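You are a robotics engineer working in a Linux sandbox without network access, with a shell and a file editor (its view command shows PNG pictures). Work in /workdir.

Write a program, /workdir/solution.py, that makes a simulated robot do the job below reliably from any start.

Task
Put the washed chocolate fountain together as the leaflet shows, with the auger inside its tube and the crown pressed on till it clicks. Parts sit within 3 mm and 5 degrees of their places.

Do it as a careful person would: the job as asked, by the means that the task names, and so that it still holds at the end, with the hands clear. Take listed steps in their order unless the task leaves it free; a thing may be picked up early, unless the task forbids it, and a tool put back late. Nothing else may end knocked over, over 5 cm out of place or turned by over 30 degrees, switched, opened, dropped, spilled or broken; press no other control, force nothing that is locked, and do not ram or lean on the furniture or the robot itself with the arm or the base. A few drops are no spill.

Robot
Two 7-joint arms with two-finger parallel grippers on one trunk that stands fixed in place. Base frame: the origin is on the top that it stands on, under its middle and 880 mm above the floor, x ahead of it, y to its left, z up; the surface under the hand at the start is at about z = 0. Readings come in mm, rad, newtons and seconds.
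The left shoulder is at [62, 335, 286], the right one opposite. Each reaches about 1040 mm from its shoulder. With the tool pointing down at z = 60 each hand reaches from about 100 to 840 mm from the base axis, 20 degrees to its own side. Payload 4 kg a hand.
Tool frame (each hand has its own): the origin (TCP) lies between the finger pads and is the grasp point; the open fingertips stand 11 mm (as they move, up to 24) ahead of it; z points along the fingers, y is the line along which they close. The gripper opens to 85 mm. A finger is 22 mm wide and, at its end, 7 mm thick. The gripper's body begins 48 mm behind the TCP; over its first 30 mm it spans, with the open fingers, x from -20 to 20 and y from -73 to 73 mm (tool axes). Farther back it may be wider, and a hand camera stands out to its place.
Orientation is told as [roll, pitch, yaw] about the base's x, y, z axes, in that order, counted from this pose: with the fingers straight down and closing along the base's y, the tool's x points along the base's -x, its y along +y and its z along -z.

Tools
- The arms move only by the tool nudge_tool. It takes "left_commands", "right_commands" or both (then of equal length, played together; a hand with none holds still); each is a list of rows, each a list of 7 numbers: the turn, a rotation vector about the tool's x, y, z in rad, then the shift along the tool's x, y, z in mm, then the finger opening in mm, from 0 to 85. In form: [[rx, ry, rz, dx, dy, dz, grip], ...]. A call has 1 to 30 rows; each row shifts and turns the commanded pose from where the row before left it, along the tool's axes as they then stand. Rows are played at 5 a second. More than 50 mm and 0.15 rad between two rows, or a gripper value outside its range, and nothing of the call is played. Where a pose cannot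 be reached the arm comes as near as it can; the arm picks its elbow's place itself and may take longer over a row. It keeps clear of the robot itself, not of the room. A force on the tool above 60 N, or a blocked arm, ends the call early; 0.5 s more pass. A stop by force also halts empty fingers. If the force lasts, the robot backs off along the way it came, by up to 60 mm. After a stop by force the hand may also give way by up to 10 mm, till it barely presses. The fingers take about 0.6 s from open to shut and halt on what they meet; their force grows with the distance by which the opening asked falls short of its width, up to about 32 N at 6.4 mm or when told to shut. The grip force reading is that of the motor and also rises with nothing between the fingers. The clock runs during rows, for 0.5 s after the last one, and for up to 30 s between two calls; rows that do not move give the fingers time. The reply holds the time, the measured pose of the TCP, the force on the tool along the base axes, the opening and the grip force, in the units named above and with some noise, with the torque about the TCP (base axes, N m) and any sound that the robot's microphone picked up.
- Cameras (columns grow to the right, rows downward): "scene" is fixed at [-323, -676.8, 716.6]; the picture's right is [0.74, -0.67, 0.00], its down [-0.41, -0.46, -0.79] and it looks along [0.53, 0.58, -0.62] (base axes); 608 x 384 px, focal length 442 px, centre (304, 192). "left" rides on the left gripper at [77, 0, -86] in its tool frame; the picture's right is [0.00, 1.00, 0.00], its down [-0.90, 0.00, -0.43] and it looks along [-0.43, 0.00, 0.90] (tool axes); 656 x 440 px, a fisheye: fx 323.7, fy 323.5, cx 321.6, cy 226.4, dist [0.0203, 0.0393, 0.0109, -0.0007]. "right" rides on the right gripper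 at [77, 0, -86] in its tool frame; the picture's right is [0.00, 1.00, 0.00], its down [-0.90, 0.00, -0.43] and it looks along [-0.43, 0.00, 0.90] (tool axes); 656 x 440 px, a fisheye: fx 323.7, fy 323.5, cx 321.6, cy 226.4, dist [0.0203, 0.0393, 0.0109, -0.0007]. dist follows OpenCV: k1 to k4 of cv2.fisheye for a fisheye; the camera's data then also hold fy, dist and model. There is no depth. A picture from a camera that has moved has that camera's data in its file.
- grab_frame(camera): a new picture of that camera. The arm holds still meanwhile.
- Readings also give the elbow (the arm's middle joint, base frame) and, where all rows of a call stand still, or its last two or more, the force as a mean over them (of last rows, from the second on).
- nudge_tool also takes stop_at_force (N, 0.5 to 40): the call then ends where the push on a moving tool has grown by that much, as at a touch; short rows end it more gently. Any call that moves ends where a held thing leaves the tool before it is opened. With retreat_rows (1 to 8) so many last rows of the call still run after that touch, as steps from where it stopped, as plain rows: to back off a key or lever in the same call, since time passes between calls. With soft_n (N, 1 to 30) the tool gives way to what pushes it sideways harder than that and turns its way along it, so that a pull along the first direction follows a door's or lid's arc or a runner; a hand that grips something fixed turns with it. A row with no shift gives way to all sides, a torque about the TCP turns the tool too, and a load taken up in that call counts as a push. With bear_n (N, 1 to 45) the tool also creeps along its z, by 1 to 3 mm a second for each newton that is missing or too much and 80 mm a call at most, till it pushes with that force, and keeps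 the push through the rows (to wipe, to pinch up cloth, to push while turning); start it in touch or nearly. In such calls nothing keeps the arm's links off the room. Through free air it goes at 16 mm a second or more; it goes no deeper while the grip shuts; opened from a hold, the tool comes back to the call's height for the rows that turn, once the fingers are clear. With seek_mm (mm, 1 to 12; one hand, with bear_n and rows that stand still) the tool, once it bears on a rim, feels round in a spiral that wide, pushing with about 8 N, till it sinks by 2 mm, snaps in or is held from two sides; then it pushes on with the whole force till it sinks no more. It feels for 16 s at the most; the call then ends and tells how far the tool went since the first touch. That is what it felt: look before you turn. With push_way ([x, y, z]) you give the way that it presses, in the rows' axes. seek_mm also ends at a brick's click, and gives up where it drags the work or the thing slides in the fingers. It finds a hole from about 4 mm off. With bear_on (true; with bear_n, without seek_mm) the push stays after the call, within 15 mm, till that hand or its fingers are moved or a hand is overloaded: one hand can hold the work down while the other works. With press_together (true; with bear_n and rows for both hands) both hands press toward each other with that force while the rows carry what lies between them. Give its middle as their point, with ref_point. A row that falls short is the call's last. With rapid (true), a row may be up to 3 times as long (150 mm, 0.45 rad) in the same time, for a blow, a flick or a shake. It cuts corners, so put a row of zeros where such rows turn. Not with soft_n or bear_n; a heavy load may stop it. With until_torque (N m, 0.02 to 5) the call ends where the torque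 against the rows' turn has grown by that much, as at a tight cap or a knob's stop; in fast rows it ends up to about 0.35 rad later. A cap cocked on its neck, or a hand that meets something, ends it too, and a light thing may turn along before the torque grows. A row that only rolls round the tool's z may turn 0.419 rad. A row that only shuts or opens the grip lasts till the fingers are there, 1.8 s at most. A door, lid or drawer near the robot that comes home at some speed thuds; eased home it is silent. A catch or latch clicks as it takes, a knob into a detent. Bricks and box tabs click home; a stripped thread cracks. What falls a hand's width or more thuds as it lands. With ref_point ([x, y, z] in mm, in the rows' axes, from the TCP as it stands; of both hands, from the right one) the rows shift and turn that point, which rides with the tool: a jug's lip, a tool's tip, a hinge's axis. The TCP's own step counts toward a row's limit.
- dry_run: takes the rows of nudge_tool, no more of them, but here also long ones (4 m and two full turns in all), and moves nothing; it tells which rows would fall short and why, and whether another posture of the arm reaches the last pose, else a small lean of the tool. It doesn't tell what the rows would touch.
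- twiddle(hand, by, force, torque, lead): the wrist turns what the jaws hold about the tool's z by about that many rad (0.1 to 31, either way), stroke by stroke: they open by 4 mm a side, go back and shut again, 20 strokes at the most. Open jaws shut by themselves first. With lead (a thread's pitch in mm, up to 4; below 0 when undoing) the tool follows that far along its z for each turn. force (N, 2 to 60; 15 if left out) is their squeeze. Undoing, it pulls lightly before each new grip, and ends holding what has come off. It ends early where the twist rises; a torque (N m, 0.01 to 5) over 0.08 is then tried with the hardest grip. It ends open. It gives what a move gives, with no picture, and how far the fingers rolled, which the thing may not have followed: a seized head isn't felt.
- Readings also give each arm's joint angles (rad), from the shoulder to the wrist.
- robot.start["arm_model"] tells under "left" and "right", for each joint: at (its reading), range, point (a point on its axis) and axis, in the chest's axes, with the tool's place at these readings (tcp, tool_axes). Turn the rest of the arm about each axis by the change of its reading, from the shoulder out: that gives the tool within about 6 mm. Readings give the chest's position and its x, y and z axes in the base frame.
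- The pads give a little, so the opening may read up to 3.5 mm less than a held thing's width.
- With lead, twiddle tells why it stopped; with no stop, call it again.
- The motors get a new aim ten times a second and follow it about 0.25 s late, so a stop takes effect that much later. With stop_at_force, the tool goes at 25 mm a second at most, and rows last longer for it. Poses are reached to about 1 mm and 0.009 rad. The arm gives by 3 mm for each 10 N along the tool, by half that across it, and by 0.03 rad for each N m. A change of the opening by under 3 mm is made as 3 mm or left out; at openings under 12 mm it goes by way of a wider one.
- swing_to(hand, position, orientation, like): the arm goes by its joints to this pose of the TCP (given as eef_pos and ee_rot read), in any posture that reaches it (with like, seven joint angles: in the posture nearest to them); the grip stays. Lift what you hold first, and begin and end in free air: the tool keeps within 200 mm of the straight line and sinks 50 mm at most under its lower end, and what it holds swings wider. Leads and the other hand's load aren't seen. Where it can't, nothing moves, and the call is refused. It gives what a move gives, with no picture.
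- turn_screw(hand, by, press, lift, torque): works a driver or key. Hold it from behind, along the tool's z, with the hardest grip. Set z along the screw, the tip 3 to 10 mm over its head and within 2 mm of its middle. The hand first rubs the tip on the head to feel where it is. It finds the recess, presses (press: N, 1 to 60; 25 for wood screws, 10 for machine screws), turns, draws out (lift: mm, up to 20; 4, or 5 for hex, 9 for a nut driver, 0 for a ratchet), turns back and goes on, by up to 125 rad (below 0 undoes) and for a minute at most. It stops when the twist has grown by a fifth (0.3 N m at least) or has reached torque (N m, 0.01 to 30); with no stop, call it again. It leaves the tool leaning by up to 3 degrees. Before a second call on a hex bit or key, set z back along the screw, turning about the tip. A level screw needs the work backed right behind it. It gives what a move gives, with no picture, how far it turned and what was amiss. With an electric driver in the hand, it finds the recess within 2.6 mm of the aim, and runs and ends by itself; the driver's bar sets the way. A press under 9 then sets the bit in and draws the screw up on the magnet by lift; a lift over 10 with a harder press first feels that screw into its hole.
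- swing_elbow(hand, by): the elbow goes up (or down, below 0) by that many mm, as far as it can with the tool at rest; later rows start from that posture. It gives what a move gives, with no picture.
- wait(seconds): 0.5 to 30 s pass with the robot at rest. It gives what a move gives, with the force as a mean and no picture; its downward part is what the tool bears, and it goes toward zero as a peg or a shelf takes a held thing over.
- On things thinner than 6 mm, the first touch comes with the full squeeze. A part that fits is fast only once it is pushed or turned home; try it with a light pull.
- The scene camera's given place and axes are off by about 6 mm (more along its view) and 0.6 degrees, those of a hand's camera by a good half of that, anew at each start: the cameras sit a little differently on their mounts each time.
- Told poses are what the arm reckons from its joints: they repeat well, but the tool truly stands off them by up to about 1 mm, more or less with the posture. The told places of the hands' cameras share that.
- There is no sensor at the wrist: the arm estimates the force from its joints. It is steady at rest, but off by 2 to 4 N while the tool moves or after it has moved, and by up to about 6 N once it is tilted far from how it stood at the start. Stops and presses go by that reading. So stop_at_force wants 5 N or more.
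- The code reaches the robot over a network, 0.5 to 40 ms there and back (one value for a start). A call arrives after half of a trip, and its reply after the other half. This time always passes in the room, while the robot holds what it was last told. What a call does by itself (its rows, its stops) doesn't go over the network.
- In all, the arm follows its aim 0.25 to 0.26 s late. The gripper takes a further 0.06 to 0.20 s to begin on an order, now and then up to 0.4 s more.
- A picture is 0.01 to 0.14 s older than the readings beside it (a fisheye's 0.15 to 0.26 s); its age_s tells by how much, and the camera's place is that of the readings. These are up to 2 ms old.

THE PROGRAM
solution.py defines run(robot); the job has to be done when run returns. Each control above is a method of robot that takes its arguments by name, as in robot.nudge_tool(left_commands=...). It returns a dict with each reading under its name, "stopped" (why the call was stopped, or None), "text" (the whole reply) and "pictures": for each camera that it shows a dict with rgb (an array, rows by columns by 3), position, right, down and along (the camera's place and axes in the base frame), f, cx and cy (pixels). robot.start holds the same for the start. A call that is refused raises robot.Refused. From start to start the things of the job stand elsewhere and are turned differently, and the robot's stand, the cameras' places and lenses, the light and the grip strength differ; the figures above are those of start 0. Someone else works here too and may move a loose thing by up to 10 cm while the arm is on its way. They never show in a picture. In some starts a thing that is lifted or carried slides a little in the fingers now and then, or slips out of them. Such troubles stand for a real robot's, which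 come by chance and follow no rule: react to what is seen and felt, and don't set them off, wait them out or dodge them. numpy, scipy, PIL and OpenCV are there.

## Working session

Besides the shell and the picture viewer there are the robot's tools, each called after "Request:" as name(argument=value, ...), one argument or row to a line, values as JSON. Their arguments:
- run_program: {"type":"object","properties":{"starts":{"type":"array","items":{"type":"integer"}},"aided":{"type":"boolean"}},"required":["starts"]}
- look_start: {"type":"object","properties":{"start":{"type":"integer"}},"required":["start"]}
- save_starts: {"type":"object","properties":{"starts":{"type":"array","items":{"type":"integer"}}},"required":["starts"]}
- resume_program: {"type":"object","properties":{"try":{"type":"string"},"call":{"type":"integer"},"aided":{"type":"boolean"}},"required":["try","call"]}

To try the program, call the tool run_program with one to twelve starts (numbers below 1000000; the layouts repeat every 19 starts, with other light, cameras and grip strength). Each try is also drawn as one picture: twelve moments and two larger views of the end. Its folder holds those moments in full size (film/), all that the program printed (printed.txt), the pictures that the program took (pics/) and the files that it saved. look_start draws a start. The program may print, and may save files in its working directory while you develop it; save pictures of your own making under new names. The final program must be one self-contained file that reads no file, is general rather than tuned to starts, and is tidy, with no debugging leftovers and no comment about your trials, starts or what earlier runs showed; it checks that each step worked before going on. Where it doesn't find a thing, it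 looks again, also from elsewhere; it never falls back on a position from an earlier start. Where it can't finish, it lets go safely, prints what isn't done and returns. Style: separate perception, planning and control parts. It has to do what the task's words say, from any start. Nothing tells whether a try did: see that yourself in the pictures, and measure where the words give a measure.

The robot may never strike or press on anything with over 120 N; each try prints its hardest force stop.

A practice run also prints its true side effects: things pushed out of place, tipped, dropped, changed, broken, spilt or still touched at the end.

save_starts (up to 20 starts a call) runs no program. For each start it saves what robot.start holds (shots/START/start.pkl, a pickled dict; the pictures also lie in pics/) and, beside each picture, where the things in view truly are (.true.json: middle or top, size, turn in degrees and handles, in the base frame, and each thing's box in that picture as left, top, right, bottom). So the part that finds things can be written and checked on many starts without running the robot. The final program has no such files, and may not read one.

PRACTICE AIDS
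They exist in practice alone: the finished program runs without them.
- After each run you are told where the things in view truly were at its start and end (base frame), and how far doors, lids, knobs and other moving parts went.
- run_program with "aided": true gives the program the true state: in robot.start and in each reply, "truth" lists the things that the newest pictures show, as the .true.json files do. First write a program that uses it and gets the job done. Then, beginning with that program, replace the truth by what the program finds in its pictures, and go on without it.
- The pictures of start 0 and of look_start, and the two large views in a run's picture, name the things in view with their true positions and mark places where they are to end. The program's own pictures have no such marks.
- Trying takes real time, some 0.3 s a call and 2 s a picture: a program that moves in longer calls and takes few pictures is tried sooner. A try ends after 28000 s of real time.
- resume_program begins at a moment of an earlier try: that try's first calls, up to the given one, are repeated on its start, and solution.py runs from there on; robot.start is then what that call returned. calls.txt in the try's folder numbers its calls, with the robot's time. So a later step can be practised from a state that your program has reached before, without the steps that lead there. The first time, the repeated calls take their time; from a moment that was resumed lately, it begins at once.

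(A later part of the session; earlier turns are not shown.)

Request:
run_program(
  starts=[0,1,2,3,4,6,8,9,10,13,14,16],
  aided=true,
)

```text
start 0: the program ran to its end; ended at 53 s after 23 calls; force stops 0; side effects: none; picture: runs/010_start0/film.png
truly, at the start (base frame, mm): fountain motor base middle [290.0, 26.0, 40.0], turned -8.0 degrees; fountain bowl middle [300.0, -199.0, 16.0], turned -119.0 degrees; fountain auger middle [324.0, -397.0, 76.0], turned -84.0 degrees; fountain tube middle [202.0, -474.0, 16.0], turned -66.0 degrees; spacer collar middle [264.0, 431.0, 18.0], turned -95.0 degrees; large fountain tier middle [397.0, 379.0, 23.0], turned -90.0 degrees; middle fountain tier middle [397.0, 191.0, 23.0], turned 177.0 degrees; small fountain tier middle [249.0, 311.0, 23.0], turned 143.0 degrees; fountain crown middle [289.0, 200.0, 20.0], turned -90.0 degrees; fountain peg board middle [368.0, -392.0, 14.0], turned -84.0 degrees; beaker middle [450.0, -560.0, 55.0], turned -90.0 degrees; small shallow steel pan middle [560.0, -400.0, 33.0], turned -90.0 degrees; fountain tier board middle [355.0, 305.0, 4.0], turned -90.0 degrees; spray bottle middle [620.0, -560.0, 135.0], turned 110.0 degrees; highball glass middle [480.0, -690.0, 73.0], turned -90.0 degrees; chocolate fountain leaflet middle [580.0, 300.0, 133.0], turned -90.0 degrees
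truly, at the end (base frame, mm): fountain motor base middle [290.0, 26.0, 40.0], turned -8.0 degrees; fountain bowl middle [300.0, -199.0, 16.0], turned -119.0 degrees; fountain auger middle [324.0, -397.0, 76.0], turned -84.0 degrees; fountain tube middle [202.0, -474.0, 16.0], turned -66.0 degrees; spacer collar middle [264.0, 431.0, 18.0], turned -95.0 degrees; large fountain tier middle [397.0, 379.0, 23.0], turned -90.0 degrees; middle fountain tier middle [397.0, 191.0, 23.0], turned 177.0 degrees; small fountain tier middle [249.0, 311.0, 23.0], turned 143.0 degrees; fountain crown middle [289.0, 200.0, 20.0], turned -90.0 degrees; coffee cup middle [518.0, -47.0, 33.0], turned -148.0 degrees; fountain tier board middle [355.0, 305.0, 4.0], turned -90.0 degrees; cutlery pot middle [625.0, -40.0, 65.0], turned -90.0 degrees; chocolate fountain leaflet middle [580.0, 300.0, 133.0], turned -90.0 degrees; soup bowl middle [575.0, -195.0, 28.0], turned 64.0 degrees
truly, parts that move: hardness meter power button slides from 0 (shut) to 4 (open) mm: -0 at the start, -0 to -0 on the way, -0 at the end; probe thermometer power button slides from 0 (shut) to 4 (open) mm: -0 at the start, -0 to -0 on the way, -0 at the end
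   travel right 0.53 rad 2.2s wall 2.7 tcp [ 215. -611.  291.] q [-1.03  0.06  0.04  1.85  0.    1.23 -2.07] qerr 0.03
   swing left 1.92 rad 10.5s
   travel left 1.97 rad 10.5s wall 9.3 tcp [266. 414. 292.] q [-1.   -0.48 -0.24  2.28 -0.32  1.04  0.63] qerr 0.06
   [shot 1 left t=11.4]
   travel left 0.47 rad 2.6s wall 2.4 tcp [265. 176. 293.] q [-0.74 -0.69 -0.71  2.2  -0.59  1.2   0.48] qerr 0.3
   [shot 2 left t=14.0]
   travel left 1.47 rad 4.6s wall 4.3 tcp [290.  60. 214.] q [-0.59  0.27 -1.03  2.35 -0.9   0.53  1.95] qerr 0.2
   [shot 3 left t=18.6]
   swing left 2.83 rad 10.0s
   travel left 2.83 rad 10.0s wall 11.4 tcp [261.  18. 222.] q [-0.94 -0.62 -1.67  1.93 -0.38  0.98 -0.88] qerr 0.01
   [shot 4 left t=28.6]
   travel left 1.33 rad 6.1s wall 7.9 tcp [217. 610. 293.] q [-1.37  0.07 -0.33  1.84  0.03  1.23 -1.06] qerr 0.34
   travel right 1.84 rad 34.7s wall 5.7 tcp [ 269. -407.  292.] q [-0.4  -0.45 -0.1   2.28  0.04  0.97 -0.23] qerr 0.24
   [shot 5 right t=39.0]
   travel right 0.45 rad 2.4s wall 2.6 tcp [ 267. -176.  294.] q [-0.06 -0.41 -0.55  2.2  -0.16  0.96 -0.16] qerr 0.15
   [shot 6 right t=41.4]
   travel right 0.63 rad 3.5s wall 3.3 tcp [282.  -2. 223.] q [ 0.03  0.22 -0.96  2.08  0.1   0.6   0.29] qerr 0.31
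   [shot 7 right t=44.9]
   swing right 2.40 rad 8.0s
   travel right 2.37 rad 8.0s wall 9.1 tcp [261.  34. 223.] q [ 0.76  0.45 -0.78  1.79  0.71  1.2  -2.09] qerr 0.05
   [shot 8 right t=52.9]
wall 1798215616.8203993 1798215705.0437708

start 1: the program ran to its end; ended at 49 s after 22 calls; force stops 0; side effects: none; picture: runs/010_start1/film.png
truly, at the start (base frame, mm): fountain motor base middle [272.0, 42.0, 40.0], turned -91.0 degrees; fountain bowl middle [251.0, -194.0, 16.0], turned 90.0 degrees; fountain auger middle [293.0, -438.0, 76.0], turned -97.0 degrees; fountain tube middle [426.0, -321.0, 71.0], turned 88.0 degrees; spacer collar middle [323.0, 447.0, 15.0], turned -56.0 degrees; large fountain tier middle [404.0, 331.0, 23.0], turned 174.0 degrees; middle fountain tier middle [400.0, 205.0, 23.0], turned -90.0 degrees; small fountain tier middle [280.0, 290.0, 23.0], turned -90.0 degrees; fountain crown middle [292.0, 164.0, 20.0], turned -46.0 degrees; fountain peg board middle [338.0, -443.0, 14.0], turned -97.0 degrees; beaker middle [450.0, -560.0, 55.0], turned -90.0 degrees; small shallow steel pan middle [560.0, -400.0, 33.0], turned -90.0 degrees; spray bottle trigger middle [633.0, -594.0, 225.0], turned to -0.0 degrees (shut 0.0, open 20.0); fountain tier board middle [345.0, 290.0, 4.0], turned -90.0 degrees; spray bottle middle [620.0, -560.0, 135.0], turned 110.0 degrees; highball glass middle [480.0, -690.0, 73.0], turned -90.0 degrees
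truly, at the end (base frame, mm): fountain motor base middle [272.0, 42.0, 40.0], turned -91.0 degrees; fountain bowl middle [251.0, -194.0, 16.0], turned 90.0 degrees; fountain auger middle [293.0, -438.0, 76.0], turned -97.0 degrees; fountain tube middle [426.0, -321.0, 71.0], turned 88.0 degrees; spacer collar middle [323.0, 447.0, 15.0], turned -56.0 degrees; large fountain tier middle [404.0, 331.0, 23.0], turned 174.0 degrees; middle fountain tier middle [400.0, 205.0, 23.0], turned -90.0 degrees; small fountain tier middle [280.0, 290.0, 23.0], turned -90.0 degrees; fountain crown middle [292.0, 164.0, 20.0], turned -46.0 degrees; fountain tier board middle [345.0, 290.0, 4.0], turned -90.0 degrees; coffee cup middle [518.0, -47.0, 33.0], turned -148.0 degrees; cutlery pot middle [625.0, -40.0, 65.0], turned -90.0 degrees; chocolate fountain leaflet middle [580.0, 300.0, 133.0], turned -90.0 degrees; fork drawer middle [96.0, 243.0, -143.0], slid to 0.0 (shut 0.0, open 368.0)
truly, parts that move: spray bottle trigger turns from 0 (shut) to 20 (open) degrees: -0 at the start, -0 to -0 on the way, -0 at the end; hardness meter power button slides from 0 (shut) to 4 (open) mm: -0 at the start, -0 to -0 on the way, -0 at the end; probe thermometer power button slides from 0 (shut) to 4 (open) mm: -0 at the start, -0 to -0 on the way, -0 at the end; fork drawer slides from 0 (shut) to 368 (open) mm: 0 at the start, 0 to 0 on the way, 0 at the end
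   travel right 0.51 rad 2.2s wall 2.6 tcp [ 216. -611.  291.] q [-1.15  0.06 -0.08  1.85  0.    1.23 -2.07] qerr 0.09
   travel left 2.22 rad 13.5s wall 14.1 tcp [267. 413. 293.] q [-0.63 -0.46 -0.06  2.28 -0.16  0.99  0.38] qerr 0.44
   [shot 1 left t=14.4]
   travel left 0.63 rad 2.4s wall 2.2 tcp [266. 176. 293.] q [-0.42 -0.53 -0.69  2.2  -0.38  1.03  0.14] qerr 0.04
   [shot 2 left t=16.8]
   travel left 0.88 rad 3.9s wall 5.6 tcp [272.  72. 222.] q [-0.5   0.15 -1.21  2.18 -0.2   0.69  1.02] qerr 0.36
   [shot 3 left t=20.7]
   travel left 1.81 rad 5.0s wall 5.6 tcp [243.  34. 223.] q [-0.84 -0.7  -1.52  1.98 -0.47  1.03 -0.78] qerr 0.12
   [shot 4 left t=25.7]
   travel left 1.19 rad 5.7s wall 6.2 tcp [215. 610. 290.] q [-1.37  0.07 -0.33  1.85  0.03  1.23 -1.06] qerr 0.33
   travel right 1.92 rad 31.6s wall 5.0 tcp [ 268. -407.  291.] q [-0.51 -0.46 -0.15  2.28 -0.01  0.97 -0.15] qerr 0.35
   [shot 5 right t=35.8]
   travel right 0.43 rad 2.6s wall 3.0 tcp [ 267. -177.  294.] q [-0.15 -0.44 -0.59  2.2  -0.22  0.97 -0.08] qerr 0.24
   [shot 6 right t=38.4]
   travel right 0.73 rad 3.6s wall 4.2 tcp [274.  12. 223.] q [ 0.03  0.29 -0.98  2.03  0.08  0.65  0.55] qerr 0.18
   [shot 7 right t=42.0]
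   travel right 2.48 rad 6.5s wall 7.2 tcp [243.  50. 223.] q [ 1.19  0.37 -0.24  1.76  0.48  1.11 -1.93] qerr 0.24
   [shot 8 right t=48.5]
wall 1798215627.62323 1798215715.9665895

start 2: the program ran to its end; ended at 49 s after 22 calls; force stops 0; side effects: none; picture: runs/010_start2/film.png
truly, at the start (base frame, mm): fountain motor base middle [338.0, 13.0, 40.0], turned 168.0 degrees; fountain bowl middle [324.0, -183.0, 16.0], turned 12.0 degrees; fountain auger middle [242.0, -410.0, 76.0], turned -92.0 degrees; fountain tube middle [265.0, -317.0, 71.0], turned -1.0 degrees; spacer collar middle [251.0, 420.0, 18.0], turned -54.0 degrees; large fountain tier middle [383.0, 363.0, 23.0], turned -90.0 degrees; middle fountain tier middle [394.0, 203.0, 23.0], turned -90.0 degrees; small fountain tier middle [275.0, 289.0, 23.0], turned -90.0 degrees; fountain crown middle [301.0, 161.0, 20.0], turned 112.0 degrees; beaker middle [450.0, -560.0, 55.0], turned -90.0 degrees; fountain peg board middle [287.0, -412.0, 14.0], turned -92.0 degrees; fountain tier board middle [340.0, 288.0, 4.0], turned -90.0 degrees; small shallow steel pan middle [560.0, -400.0, 33.0], turned -90.0 degrees; chocolate fountain leaflet middle [579.0, 289.0, 133.0], turned -91.0 degrees; spray bottle middle [620.0, -560.0, 135.0], turned 110.0 degrees; highball glass middle [480.0, -690.0, 73.0], turned -90.0 degrees
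truly, at the end (base frame, mm): fountain motor base middle [338.0, 13.0, 40.0], turned 168.0 degrees; fountain bowl middle [324.0, -183.0, 16.0], turned 12.0 degrees; fountain auger middle [242.0, -410.0, 76.0], turned -92.0 degrees; fountain tube middle [265.0, -317.0, 71.0], turned -1.0 degrees; spacer collar middle [251.0, 420.0, 18.0], turned -54.0 degrees; large fountain tier middle [383.0, 363.0, 23.0], turned -90.0 degrees; middle fountain tier middle [394.0, 203.0, 23.0], turned -90.0 degrees; small fountain tier middle [275.0, 289.0, 23.0], turned -90.0 degrees; fountain crown middle [301.0, 161.0, 20.0], turned 112.0 degrees; coffee cup middle [518.0, -47.0, 33.0], turned -148.0 degrees; fountain tier board middle [340.0, 288.0, 4.0], turned -90.0 degrees; cutlery pot middle [625.0, -40.0, 65.0], turned -90.0 degrees; soup bowl middle [575.0, -195.0, 28.0], turned 64.0 degrees; chocolate fountain leaflet middle [579.0, 289.0, 133.0], turned -91.0 degrees
truly, parts that move: hardness meter power button slides from 0 (shut) to 4 (open) mm: -0 at the start, -0 to -0 on the way, -0 at the end; probe thermometer power button slides from 0 (shut) to 4 (open) mm: -0 at the start, -0 to -0 on the way, -0 at the end
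   travel right 0.53 rad 2.1s wall 2.4 tcp [ 216. -611.  290.] q [-1.06  0.06  0.01  1.85 -0.    1.23 -2.07] qerr 0.0
   travel left 2.06 rad 13.2s wall 11.6 tcp [266. 413. 292.] q [-0.9  -0.47 -0.19  2.28 -0.28  1.02  0.56] qerr 0.17
   [shot 1 left t=14.1]
   travel left 0.53 rad 2.8s wall 2.7 tcp [265. 176. 292.] q [-0.65 -0.64 -0.72  2.2  -0.53  1.14  0.38] qerr 0.21
   [shot 2 left t=16.9]
   travel left 1.12 rad 3.9s wall 4.5 tcp [324.  39. 224.] q [-1.37 -0.28 -1.84  2.1  -0.67  0.76  0.98] qerr 0.37
   [shot 3 left t=20.8]
   swing left 1.93 rad 6.6s
   travel left 1.91 rad 6.6s wall 6.6 tcp [254. -10. 220.] q [-0.97 -0.66 -1.73  1.86 -0.4   1.02 -0.93] qerr 0.02
   [shot 4 left t=27.4]
   travel left 1.42 rad 6.3s wall 6.3 tcp [217. 610. 291.] q [-1.36  0.07 -0.31  1.84  0.02  1.23 -1.06] qerr 0.32
   travel right 1.86 rad 34.0s wall 5.1 tcp [ 268. -407.  293.] q [-0.42 -0.46 -0.1   2.28  0.03  0.97 -0.21] qerr 0.26
   [shot 5 right t=38.2]
   travel right 0.47 rad 2.2s wall 1.9 tcp [ 267. -176.  292.] q [-0.08 -0.41 -0.57  2.2  -0.17  0.96 -0.16] qerr 0.18
   [shot 6 right t=40.4]
   travel right 0.66 rad 3.6s wall 3.5 tcp [323. -13. 224.] q [ 0.    0.25 -0.96  2.06  0.28  0.61 -0.07] qerr 0.25
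   [shot 7 right t=44.0]
   travel right 1.79 rad 5.0s wall 5.3 tcp [310.  21. 222.] q [ 0.87  0.38 -0.45  1.79  0.6   1.08 -1.86] qerr 0.38
   [shot 8 right t=49.0]
wall 1798215694.199241 1798215769.4932497

start 3: the program ran to its end; ended at 47 s after 21 calls; force stops 0; side effects: none; picture: runs/010_start3/film.png
truly, at the start (base frame, mm): fountain motor base middle [346.0, 51.0, 40.0], turned -85.0 degrees; fountain bowl middle [259.0, -187.0, 16.0], turned 131.0 degrees; fountain auger middle [316.0, -424.0, 76.0], turned -91.0 degrees; fountain tube middle [285.0, -342.0, 71.0], turned 109.0 degrees; spacer collar middle [269.0, 420.0, 18.0], turned -92.0 degrees; large fountain tier middle [385.0, 381.0, 23.0], turned -92.0 degrees; middle fountain tier middle [392.0, 221.0, 23.0], turned -92.0 degrees; small fountain tier middle [252.0, 320.0, 23.0], turned 134.0 degrees; fountain crown middle [254.0, 216.0, 20.0], turned 99.0 degrees; fountain peg board middle [361.0, -425.0, 14.0], turned -91.0 degrees; beaker middle [450.0, -560.0, 55.0], turned -90.0 degrees; small shallow steel pan middle [560.0, -400.0, 33.0], turned -90.0 degrees; fountain tier board middle [340.0, 307.0, 4.0], turned -92.0 degrees; spray bottle middle [620.0, -560.0, 135.0], turned 110.0 degrees; highball glass middle [480.0, -690.0, 73.0], turned -90.0 degrees; chocolate fountain leaflet middle [580.0, 300.0, 133.0], turned -90.0 degrees
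truly, at the end (base frame, mm): fountain motor base middle [346.0, 51.0, 40.0], turned -85.0 degrees; fountain bowl middle [259.0, -187.0, 16.0], turned 131.0 degrees; fountain auger middle [316.0, -424.0, 76.0], turned -91.0 degrees; fountain tube middle [285.0, -342.0, 71.0], turned 109.0 degrees; spacer collar middle [269.0, 420.0, 18.0], turned -92.0 degrees; large fountain tier middle [385.0, 381.0, 23.0], turned -92.0 degrees; middle fountain tier middle [392.0, 221.0, 23.0], turned -92.0 degrees; small fountain tier middle [252.0, 320.0, 23.0], turned 134.0 degrees; fountain crown middle [254.0, 216.0, 20.0], turned 99.0 degrees; coffee cup middle [518.0, -47.0, 33.0], turned -148.0 degrees; fountain tier board middle [340.0, 307.0, 4.0], turned -92.0 degrees; cutlery pot middle [625.0, -40.0, 65.0], turned -90.0 degrees; chocolate fountain leaflet middle [580.0, 300.0, 133.0], turned -90.0 degrees; soup bowl middle [575.0, -195.0, 28.0], turned 64.0 degrees
truly, parts that move: hardness meter power button slides from 0 (shut) to 4 (open) mm: -0 at the start, -0 to -0 on the way, -0 at the end; probe thermometer power button slides from 0 (shut) to 4 (open) mm: -0 at the start, -0 to -0 on the way, -0 at the end
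   travel right 0.42 rad 2.5s wall 3.3 tcp [ 215. -611.  290.] q [-1.44  0.08 -0.4   1.84  0.03  1.23 -2.1 ] qerr 0.4
   travel left 2.51 rad 9.9s wall 7.3 tcp [265. 413. 292.] q [ 0.1  -0.51  0.29  2.29  0.2   1.   -0.18] qerr 0.05
   [shot 1 left t=11.1]
   travel left 0.63 rad 2.7s wall 2.7 tcp [265. 176. 292.] q [ 0.34 -0.35 -0.34  2.22  0.03  0.94 -0.43] qerr 0.25
   [shot 2 left t=13.8]
   travel left 1.15 rad 3.5s wall 3.6 tcp [302. 127. 219.] q [ 0.57 -0.07  0.04  2.31 -0.29  0.61  0.72] qerr 0.03
   [shot 3 left t=17.3]
   travel left 2.36 rad 5.8s wall 5.5 tcp [317.  43. 223.] q [ 1.06  0.22 -0.05  1.96  0.44  0.93 -1.64] qerr 0.06
   [shot 4 left t=23.1]
   swing left 0.99 rad 3.3s
   travel left 1.45 rad 6.1s wall 6.4 tcp [215. 610. 290.] q [ 0.83 -0.52  1.39  1.89  0.51  1.38 -1.66] qerr 0.06
   swing right 1.71 rad 30.0s
   travel right 1.72 rad 30.0s wall 6.5 tcp [ 268. -407.  293.] q [-0.18 -0.46  0.02  2.29  0.14  0.99 -0.39] qerr 0.02
   [shot 5 right t=34.9]
   travel right 0.46 rad 2.2s wall 2.0 tcp [ 265. -176.  292.] q [ 0.18 -0.37 -0.44  2.21 -0.04  0.94 -0.33] qerr 0.08
   [shot 6 right t=37.1]
   travel right 0.53 rad 3.7s wall 3.4 tcp [302. -25. 219.] q [ 0.45  0.11 -0.43  2.14 -0.03  0.56  0.2 ] qerr 0.43
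   [shot 7 right t=40.8]
   travel right 1.89 rad 5.4s wall 5.3 tcp [318.  58. 223.] q [ 1.18  0.41 -0.04  1.68  0.42  1.05 -1.7 ] qerr 0.05
   [shot 8 right t=46.2]
wall 1798215686.2687123 1798215759.7034569

start 4: the program ran to its end; ended at 48 s after 21 calls; force stops 0; side effects: none; picture: runs/010_start4/film.png
truly, at the start (base frame, mm): fountain motor base middle [294.0, 76.0, 40.0], turned 170.0 degrees; fountain bowl middle [205.0, -153.0, 16.0], turned 40.0 degrees; fountain auger middle [247.0, -350.0, 76.0], turned -107.0 degrees; fountain tube middle [276.0, -518.0, 16.0], turned 161.0 degrees; spacer collar middle [228.0, 490.0, 17.0], turned -107.0 degrees; large fountain tier middle [337.0, 415.0, 23.0], turned -90.0 degrees; middle fountain tier middle [329.0, 293.0, 23.0], turned -4.0 degrees; small fountain tier middle [180.0, 343.0, 22.0], turned -124.0 degrees; fountain crown middle [193.0, 226.0, 20.0], turned -164.0 degrees; beaker middle [400.0, -510.0, 55.0], turned -90.0 degrees; highball glass middle [430.0, -640.0, 73.0], turned -90.0 degrees; probe thermometer middle [284.0, -624.0, 9.0], turned -94.0 degrees; probe thermometer power button middle [278.0, -705.0, 22.0], slid to -0.0 (shut 0.0, open 4.0); hardness meter middle [202.0, -625.0, 9.0], turned -89.0 degrees; fountain tier board middle [295.0, 340.0, 4.0], turned -90.0 degrees; hardness meter power button middle [203.0, -707.0, 22.0], slid to -0.0 (shut 0.0, open 4.0)
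truly, at the end (base frame, mm): fountain motor base middle [294.0, 76.0, 40.0], turned 170.0 degrees; fountain bowl middle [205.0, -153.0, 16.0], turned 40.0 degrees; fountain auger middle [247.0, -350.0, 76.0], turned -107.0 degrees; fountain tube middle [276.0, -518.0, 16.0], turned 161.0 degrees; spacer collar middle [228.0, 490.0, 17.0], turned -107.0 degrees; large fountain tier middle [337.0, 415.0, 23.0], turned -90.0 degrees; middle fountain tier middle [329.0, 293.0, 23.0], turned -4.0 degrees; small fountain tier middle [180.0, 343.0, 22.0], turned -124.0 degrees; fountain crown middle [193.0, 226.0, 20.0], turned -164.0 degrees; coffee cup middle [468.0, 3.0, 33.0], turned -148.0 degrees; fountain tier board middle [295.0, 340.0, 4.0], turned -90.0 degrees; cutlery pot middle [575.0, 10.0, 65.0], turned -90.0 degrees; chocolate fountain leaflet middle [526.0, 304.0, 133.0], turned -88.0 degrees; soup bowl middle [525.0, -145.0, 28.0], turned 64.0 degrees
truly, parts that move: probe thermometer power button slides from 0 (shut) to 4 (open) mm: -0 at the start, -0 to -0 on the way, -0 at the end; hardness meter power button slides from 0 (shut) to 4 (open) mm: -0 at the start, -0 to -0 on the way, -0 at the end; spray bottle trigger turns from 0 (shut) to 20 (open) degrees: -0 at the start, -0 to -0 on the way, -0 at the end
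   travel right 0.24 rad 1.6s wall 1.8 tcp [ 215. -610.  291.] q [-0.87  0.05  0.21  1.86 -0.01  1.23 -2.05] qerr 0.2
   travel left 2.52 rad 8.8s wall 6.4 tcp [266. 414. 293.] q [-0.16 -0.48  0.17  2.29  0.07  0.97  0.04] qerr 0.3
   [shot 1 left t=8.8]
   travel left 0.67 rad 2.5s wall 2.7 tcp [266. 176. 292.] q [ 0.06 -0.39 -0.5   2.21 -0.1   0.94 -0.26] qerr 0.03
   [shot 2 left t=11.3]
   travel left 1.30 rad 3.9s wall 4.1 tcp [286. 106. 222.] q [ 0.39 -0.03 -0.15  2.26 -0.39  0.69  1.04] qerr 0.17
   [shot 3 left t=15.2]
   swing left 1.83 rad 6.4s
   travel left 1.80 rad 6.4s wall 6.8 tcp [265.  68. 222.] q [-0.85 -0.6  -1.51  2.06 -0.4   0.93 -0.76] qerr 0.03
   [shot 4 left t=21.6]
   travel left 1.30 rad 6.3s wall 5.9 tcp [216. 609. 293.] q [-1.26  0.06 -0.21  1.85  0.01  1.23 -0.52] qerr 0.21
   travel right 1.72 rad 33.3s wall 13.6 tcp [ 268. -408.  292.] q [-0.23 -0.45  0.    2.29  0.11  0.98 -0.34] qerr 0.07
   [shot 5 right t=36.1]
   travel right 0.47 rad 2.3s wall 1.9 tcp [ 266. -176.  292.] q [ 0.12 -0.37 -0.47  2.21 -0.07  0.94 -0.3 ] qerr 0.03
   [shot 6 right t=38.4]
   travel right 0.67 rad 3.3s wall 3.2 tcp [287.  47. 223.] q [ 0.29  0.3  -0.81  1.98  0.22  0.62  0.1 ] qerr 0.25
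   [shot 7 right t=41.7]
   travel right 1.96 rad 5.6s wall 4.8 tcp [265.  83. 222.] q [ 1.21  0.45 -0.18  1.64  0.47  1.13 -1.86] qerr 0.19
   [shot 8 right t=47.3]
wall 1798215688.5535975 1798215765.2232053

start 6: the program ran to its end; ended at 50 s after 22 calls; force stops 0; side effects: none; picture: runs/010_start6/film.png
truly, at the start (base frame, mm): fountain motor base middle [269.0, 70.0, 40.0], turned -70.0 degrees; fountain bowl middle [250.0, -122.0, 16.0], turned 2.0 degrees; fountain auger middle [261.0, -392.0, 76.0], turned -89.0 degrees; fountain tube middle [361.0, -280.0, 71.0], turned 10.0 degrees; spacer collar middle [226.0, 462.0, 18.0], turned 87.0 degrees; large fountain tier middle [342.0, 418.0, 23.0], turned -88.0 degrees; middle fountain tier middle [359.0, 258.0, 23.0], turned -88.0 degrees; small fountain tier middle [207.0, 352.0, 23.0], turned -93.0 degrees; fountain crown middle [267.0, 223.0, 20.0], turned -12.0 degrees; beaker middle [400.0, -510.0, 55.0], turned -90.0 degrees; highball glass middle [430.0, -640.0, 73.0], turned -90.0 degrees; probe thermometer middle [277.0, -623.0, 9.0], turned -86.0 degrees; probe thermometer power button middle [282.0, -704.0, 22.0], slid to -0.0 (shut 0.0, open 4.0); hardness meter middle [197.0, -623.0, 9.0], turned -93.0 degrees; hardness meter power button middle [193.0, -704.0, 22.0], slid to -0.0 (shut 0.0, open 4.0); fountain peg board middle [306.0, -391.0, 14.0], turned -89.0 degrees
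truly, at the end (base frame, mm): fountain motor base middle [269.0, 70.0, 40.0], turned -70.0 degrees; fountain bowl middle [250.0, -122.0, 16.0], turned 2.0 degrees; fountain auger middle [261.0, -392.0, 76.0], turned -89.0 degrees; fountain tube middle [361.0, -280.0, 71.0], turned 10.0 degrees; spacer collar middle [226.0, 462.0, 18.0], turned 87.0 degrees; large fountain tier middle [342.0, 418.0, 23.0], turned -88.0 degrees; middle fountain tier middle [359.0, 258.0, 23.0], turned -88.0 degrees; small fountain tier middle [207.0, 352.0, 23.0], turned -93.0 degrees; fountain crown middle [267.0, 223.0, 20.0], turned -12.0 degrees; coffee cup middle [468.0, 3.0, 33.0], turned -148.0 degrees; fountain tier board middle [302.0, 342.0, 4.0], turned -88.0 degrees; cutlery pot middle [575.0, 10.0, 65.0], turned -90.0 degrees; soup bowl middle [525.0, -145.0, 28.0], turned 64.0 degrees; chocolate fountain leaflet middle [532.0, 356.0, 133.0], turned -90.0 degrees
truly, parts that move: probe thermometer power button slides from 0 (shut) to 4 (open) mm: -0 at the start, -0 to -0 on the way, -0 at the end; hardness meter power button slides from 0 (shut) to 4 (open) mm: -0 at the start, -0 to -0 on the way, -0 at the end; spray bottle trigger turns from 0 (shut) to 20 (open) degrees: -0 at the start, -0 to -0 on the way, -0 at the end
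   travel right 0.24 rad 1.4s wall 1.4 tcp [ 214. -610.  290.] q [-0.91  0.05  0.17  1.86 -0.01  1.23 -2.05] qerr 0.16
   travel left 2.52 rad 8.1s wall 6.1 tcp [266. 414. 292.] q [-0.19 -0.47  0.16  2.29  0.05  0.97  0.06] qerr 0.27
   [shot 1 left t=8.9]
   travel left 0.66 rad 2.7s wall 3.5 tcp [265. 176. 293.] q [ 0.04 -0.4  -0.5   2.21 -0.12  0.94 -0.23] qerr 0.05
   [shot 2 left t=11.6]
   travel left 1.56 rad 4.3s wall 4.3 tcp [270. 100. 222.] q [ 0.39 -0.01 -0.13  2.24 -0.43  0.78  1.33] qerr 0.15
   [shot 3 left t=15.9]
   swing left 2.21 rad 7.5s
   travel left 2.19 rad 7.5s wall 8.8 tcp [240.  62. 222.] q [-0.78 -0.6  -1.51  2.06 -0.37  0.95 -0.85] qerr 0.02
   [shot 4 left t=23.4]
   travel left 1.25 rad 5.9s wall 5.7 tcp [217. 608. 293.] q [-1.3   0.06 -0.26  1.85  0.02  1.23 -1.05] qerr 0.26
   travel right 1.74 rad 34.7s wall 8.4 tcp [ 270. -408.  293.] q [-0.27 -0.45 -0.03  2.28  0.1   0.98 -0.32] qerr 0.11
   [shot 5 right t=37.6]
   travel right 0.48 rad 2.1s wall 1.4 tcp [ 266. -176.  291.] q [ 0.08 -0.38 -0.5   2.21 -0.07  0.94 -0.29] qerr 0.03
   [shot 6 right t=39.7]
   travel right 0.86 rad 3.6s wall 3.2 tcp [269.  41. 226.] q [ 0.24  0.28 -0.8   1.98  0.01  0.65  0.57] qerr 0.27
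   [shot 7 right t=43.3]
   travel right 2.45 rad 6.4s wall 4.7 tcp [240.  78. 223.] q [ 1.33  0.42 -0.09  1.68  0.43  1.12 -1.88] qerr 0.09
   [shot 8 right t=49.7]
wall 1798215741.19842 1798215812.6027615

start 8: the program ran to its end; ended at 45 s after 21 calls; force stops 0; side effects: none; picture: runs/010_start8/film.png
truly, at the start (base frame, mm): fountain motor base middle [292.0, 107.0, 40.0], turned -87.0 degrees; fountain bowl middle [346.0, -95.0, 16.0], turned 0.0 degrees; fountain auger middle [243.0, -353.0, 76.0], turned -61.0 degrees; fountain tube middle [366.0, -436.0, 16.0], turned 25.0 degrees; spacer collar middle [275.0, 450.0, 18.0], turned -147.0 degrees; large fountain tier middle [391.0, 518.0, 22.0], turned -77.0 degrees; middle fountain tier middle [391.0, 281.0, 23.0], turned -90.0 degrees; small fountain tier middle [271.0, 366.0, 23.0], turned -90.0 degrees; fountain crown middle [271.0, 261.0, 20.0], turned -90.0 degrees; beaker middle [457.0, -478.0, 55.0], turned -63.0 degrees; highball glass middle [480.0, -590.0, 73.0], turned -90.0 degrees; fountain tier board middle [336.0, 366.0, 4.0], turned -90.0 degrees; fountain peg board middle [282.0, -331.0, 14.0], turned -61.0 degrees; spray bottle trigger middle [633.0, -494.0, 225.0], turned to -0.0 degrees (shut 0.0, open 20.0); probe thermometer middle [327.0, -573.0, 9.0], turned -86.0 degrees; spray bottle middle [620.0, -460.0, 135.0], turned 110.0 degrees
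truly, at the end (base frame, mm): fountain motor base middle [292.0, 107.0, 40.0], turned -87.0 degrees; fountain bowl middle [346.0, -95.0, 16.0], turned 0.0 degrees; fountain auger middle [243.0, -353.0, 76.0], turned -61.0 degrees; fountain tube middle [366.0, -436.0, 16.0], turned 25.0 degrees; spacer collar middle [275.0, 450.0, 18.0], turned -147.0 degrees; large fountain tier middle [391.0, 518.0, 22.0], turned -77.0 degrees; middle fountain tier middle [391.0, 281.0, 23.0], turned -90.0 degrees; small fountain tier middle [271.0, 366.0, 23.0], turned -90.0 degrees; fountain crown middle [271.0, 261.0, 20.0], turned -90.0 degrees; coffee cup middle [518.0, 53.0, 33.0], turned -148.0 degrees; fountain tier board middle [336.0, 366.0, 4.0], turned -90.0 degrees; cutlery pot middle [625.0, 60.0, 65.0], turned -90.0 degrees; soup bowl middle [575.0, -95.0, 28.0], turned 64.0 degrees; chocolate fountain leaflet middle [576.0, 398.0, 133.0], turned -90.0 degrees
truly, parts that move: spray bottle trigger turns from 0 (shut) to 20 (open) degrees: -0 at the start, -0 to -0 on the way, -0 at the end; hardness meter power button slides from 0 (shut) to 4 (open) mm: -0 at the start, -0 to -0 on the way, -0 at the end; probe thermometer power button slides from 0 (shut) to 4 (open) mm: -0 at the start, -0 to -0 on the way, -0 at the end
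   travel right 0.54 rad 2.2s wall 2.5 tcp [ 215. -610.  290.] q [-1.03  0.06  0.04  1.85 -0.    1.23 -2.06] qerr 0.04
   travel left 2.49 rad 9.5s wall 7.7 tcp [266. 413. 293.] q [-0.02 -0.49  0.23  2.29  0.14  0.99 -0.07] qerr 0.18
   [shot 1 left t=10.4]
   travel left 0.66 rad 2.5s wall 2.7 tcp [264. 175. 292.] q [ 0.2  -0.37 -0.43  2.21 -0.04  0.93 -0.34] qerr 0.1
   [shot 2 left t=12.9]
   travel left 1.49 rad 4.2s wall 4.6 tcp [284. 137. 223.] q [ 0.51 -0.08  0.07  2.3  -0.39  0.73  1.15] qerr 0.06
   [shot 3 left t=17.1]
   swing left 1.88 rad 6.5s
   travel left 1.86 rad 6.5s wall 6.8 tcp [263.  99. 223.] q [-0.79 -0.57 -1.41  2.14 -0.38  0.9  -0.71] qerr 0.02
   [shot 4 left t=23.6]
   travel left 1.14 rad 5.5s wall 6.9 tcp [215. 609. 291.] q [-1.32  0.07 -0.27  1.85  0.02  1.23 -0.53] qerr 0.28
   travel right 1.82 rad 29.2s wall 5.7 tcp [ 269. -407.  292.] q [-0.4  -0.45 -0.1   2.28  0.04  0.97 -0.24] qerr 0.23
   [shot 5 right t=33.4]
   travel right 0.46 rad 2.4s wall 2.4 tcp [ 266. -176.  293.] q [-0.05 -0.41 -0.55  2.21 -0.15  0.95 -0.18] qerr 0.14
   [shot 6 right t=35.8]
   travel right 0.81 rad 3.7s wall 3.6 tcp [283.  78. 222.] q [ 0.32  0.39 -0.91  1.9   0.4   0.68 -0.09] qerr 0.06
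   [shot 7 right t=39.5]
   travel right 1.81 rad 5.2s wall 5.6 tcp [263. 115. 222.] q [ 1.18  0.52 -0.28  1.53  0.52  1.2  -1.9 ] qerr 0.38
   [shot 8 right t=44.7]
wall 1798215616.628034 1798215696.418816

start 9: the program ran to its end; ended at 50 s after 24 calls; force stops 0; side effects: none; picture: runs/010_start9/film.png
truly, at the start (base frame, mm): fountain motor base middle [262.0, 11.0, 40.0], turned -60.0 degrees; fountain bowl middle [247.0, -194.0, 16.0], turned 178.0 degrees; fountain auger middle [276.0, -404.0, 76.0], turned -66.0 degrees; fountain tube middle [381.0, -401.0, 79.0], turned 107.0 degrees; spacer collar middle [253.0, 423.0, 18.0], turned -112.0 degrees; large fountain tier middle [387.0, 363.0, 23.0], turned -87.0 degrees; middle fountain tier middle [396.0, 204.0, 23.0], turned -91.0 degrees; small fountain tier middle [256.0, 279.0, 23.0], turned -173.0 degrees; fountain crown middle [289.0, 178.0, 20.0], turned -87.0 degrees; beaker middle [450.0, -560.0, 55.0], turned -90.0 degrees; fountain peg board middle [317.0, -386.0, 14.0], turned -66.0 degrees; fountain tier board middle [349.0, 286.0, 4.0], turned -87.0 degrees; small shallow steel pan middle [560.0, -400.0, 33.0], turned -90.0 degrees; spray bottle trigger middle [633.0, -594.0, 225.0], turned to -0.0 degrees (shut 0.0, open 20.0); chocolate fountain leaflet middle [580.0, 300.0, 133.0], turned -90.0 degrees; spray bottle middle [620.0, -560.0, 135.0], turned 110.0 degrees
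truly, at the end (base frame, mm): fountain motor base middle [262.0, 11.0, 40.0], turned -60.0 degrees; fountain bowl middle [247.0, -194.0, 16.0], turned 178.0 degrees; fountain auger middle [276.0, -404.0, 76.0], turned -66.0 degrees; fountain tube middle [381.0, -401.0, 79.0], turned 107.0 degrees; spacer collar middle [253.0, 423.0, 18.0], turned -112.0 degrees; large fountain tier middle [387.0, 363.0, 23.0], turned -87.0 degrees; middle fountain tier middle [396.0, 204.0, 23.0], turned -91.0 degrees; small fountain tier middle [256.0, 279.0, 23.0], turned -173.0 degrees; fountain crown middle [289.0, 178.0, 20.0], turned -87.0 degrees; coffee cup middle [518.0, -47.0, 33.0], turned -148.0 degrees; fountain tier board middle [349.0, 286.0, 4.0], turned -87.0 degrees; cutlery pot middle [625.0, -40.0, 65.0], turned -90.0 degrees; soup bowl middle [575.0, -195.0, 28.0], turned 64.0 degrees
truly, parts that move: spray bottle trigger turns from 0 (shut) to 20 (open) degrees: -0 at the start, -0 to -0 on the way, -0 at the end; hardness meter power button slides from 0 (shut) to 4 (open) mm: -0 at the start, -0 to -0 on the way, -0 at the end; probe thermometer power button slides from 0 (shut) to 4 (open) mm: -0 at the start, -0 to -0 on the way, -0 at the end
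   travel right 0.53 rad 2.2s wall 2.4 tcp [ 215. -610.  290.] q [-1.06  0.06  0.01  1.85  0.    1.23 -2.07] qerr 0.01
   travel left 2.18 rad 13.1s wall 12.1 tcp [266. 414. 293.] q [-0.74 -0.46 -0.11  2.28 -0.21  1.    0.45] qerr 0.33
   [shot 1 left t=14.0]
   travel left 0.60 rad 2.4s wall 2.2 tcp [266. 176. 292.] q [-0.53 -0.58 -0.71  2.2  -0.45  1.07  0.25] qerr 0.08
   [shot 2 left t=16.4]
   travel left 0.88 rad 3.8s wall 3.9 tcp [262.  41. 224.] q [-0.43  0.29 -1.38  2.15  0.12  0.66  0.59] qerr 0.07
   [shot 3 left t=20.2]
   swing left 1.57 rad 6.3s
   travel left 1.54 rad 6.3s wall 7.1 tcp [234.   3. 223.] q [-0.87 -0.65 -1.67  1.9  -0.39  1.03 -0.95] qerr 0.03
   [shot 4 left t=26.5]
   travel left 1.36 rad 6.0s wall 6.3 tcp [216. 609. 293.] q [-1.34  0.06 -0.3   1.85  0.03  1.23 -1.06] qerr 0.31
   travel right 1.83 rad 32.7s wall 5.1 tcp [ 270. -407.  292.] q [-0.41 -0.45 -0.11  2.28  0.04  0.97 -0.24] qerr 0.25
   [shot 5 right t=36.9]
   travel right 0.45 rad 2.1s wall 1.4 tcp [ 266. -176.  294.] q [-0.06 -0.41 -0.56  2.2  -0.16  0.96 -0.16] qerr 0.15
   [shot 6 right t=39.0]
   travel right 1.01 rad 4.0s wall 3.9 tcp [262. -18. 224.] q [ 0.01  0.16 -0.86  2.12 -0.18  0.65  0.85] qerr 0.46
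   [shot 7 right t=43.0]
   swing right 1.86 rad 7.0s
   travel right 1.82 rad 7.0s wall 6.8 tcp [234.  18. 222.] q [-0.91 -0.68 -1.71  1.85 -0.4   1.05 -0.98] qerr 0.04
   [shot 8 right t=50.0]
wall 1798215699.9839833 1798215776.9889646

start 10: the program ran to its end; ended at 42 s after 20 calls; force stops 0; side effects: none; picture: runs/010_start10/film.png
truly, at the start (base frame, mm): fountain motor base middle [282.0, 34.0, 40.0], turned -97.0 degrees; fountain bowl middle [321.0, -179.0, 16.0], turned 102.0 degrees; fountain auger middle [326.0, -449.0, 76.0], turned -80.0 degrees; fountain tube middle [394.0, -338.0, 71.0], turned -16.0 degrees; spacer collar middle [242.0, 436.0, 17.0], turned 27.0 degrees; large fountain tier middle [380.0, 371.0, 23.0], turned -87.0 degrees; middle fountain tier middle [402.0, 212.0, 23.0], turned -87.0 degrees; small fountain tier middle [277.0, 289.0, 23.0], turned -87.0 degrees; fountain crown middle [278.0, 163.0, 20.0], turned -114.0 degrees; fountain peg board middle [371.0, -441.0, 14.0], turned -80.0 degrees; beaker middle [450.0, -560.0, 55.0], turned -90.0 degrees; small shallow steel pan middle [560.0, -400.0, 33.0], turned -90.0 degrees; spray bottle middle [620.0, -560.0, 135.0], turned 110.0 degrees; highball glass middle [480.0, -690.0, 73.0], turned -90.0 degrees; probe thermometer middle [327.0, -673.0, 9.0], turned -86.0 degrees; hardness meter middle [247.0, -673.0, 9.0], turned -93.0 degrees
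truly, at the end (base frame, mm): fountain motor base middle [282.0, 34.0, 40.0], turned -97.0 degrees; fountain bowl middle [321.0, -179.0, 16.0], turned 102.0 degrees; fountain auger middle [326.0, -449.0, 76.0], turned -80.0 degrees; fountain tube middle [394.0, -338.0, 71.0], turned -16.0 degrees; spacer collar middle [242.0, 436.0, 17.0], turned 27.0 degrees; large fountain tier middle [380.0, 371.0, 23.0], turned -87.0 degrees; middle fountain tier middle [402.0, 212.0, 23.0], turned -87.0 degrees; small fountain tier middle [277.0, 289.0, 23.0], turned -87.0 degrees; fountain crown middle [278.0, 163.0, 20.0], turned -114.0 degrees; fountain tier board middle [342.0, 293.0, 4.0], turned -87.0 degrees; coffee cup middle [518.0, -47.0, 33.0], turned -148.0 degrees; cutlery pot middle [625.0, -40.0, 65.0], turned -90.0 degrees; chocolate fountain leaflet middle [578.0, 313.0, 133.0], turned -91.0 degrees; soup bowl middle [575.0, -195.0, 28.0], turned 64.0 degrees; fork drawer middle [96.0, 243.0, -143.0], slid to 0.0 (shut 0.0, open 368.0)
truly, parts that move: hardness meter power button slides from 0 (shut) to 4 (open) mm: -0 at the start, -0 to -0 on the way, -0 at the end; probe thermometer power button slides from 0 (shut) to 4 (open) mm: -0 at the start, -0 to -0 on the way, -0 at the end; fork drawer slides from 0 (shut) to 368 (open) mm: 0 at the start, 0 to 0 on the way, 0 at the end
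   travel right 0.42 rad 2.6s wall 2.6 tcp [ 215. -610.  290.] q [-1.44  0.07 -0.4   1.85  0.03  1.23 -2.1 ] qerr 0.4
   travel left 2.07 rad 8.7s wall 4.7 tcp [269. 407. 292.] q [-0.56 -0.46 -0.17  2.28 -0.04  0.97 -0.11] qerr 0.4
   [shot 1 left t=8.7]
   travel left 0.45 rad 2.6s wall 2.0 tcp [266. 176. 292.] q [-0.21 -0.46 -0.62  2.21 -0.26  0.97 -0.04] qerr 0.23
   [shot 2 left t=11.3]
   swing left 0.94 rad 3.5s
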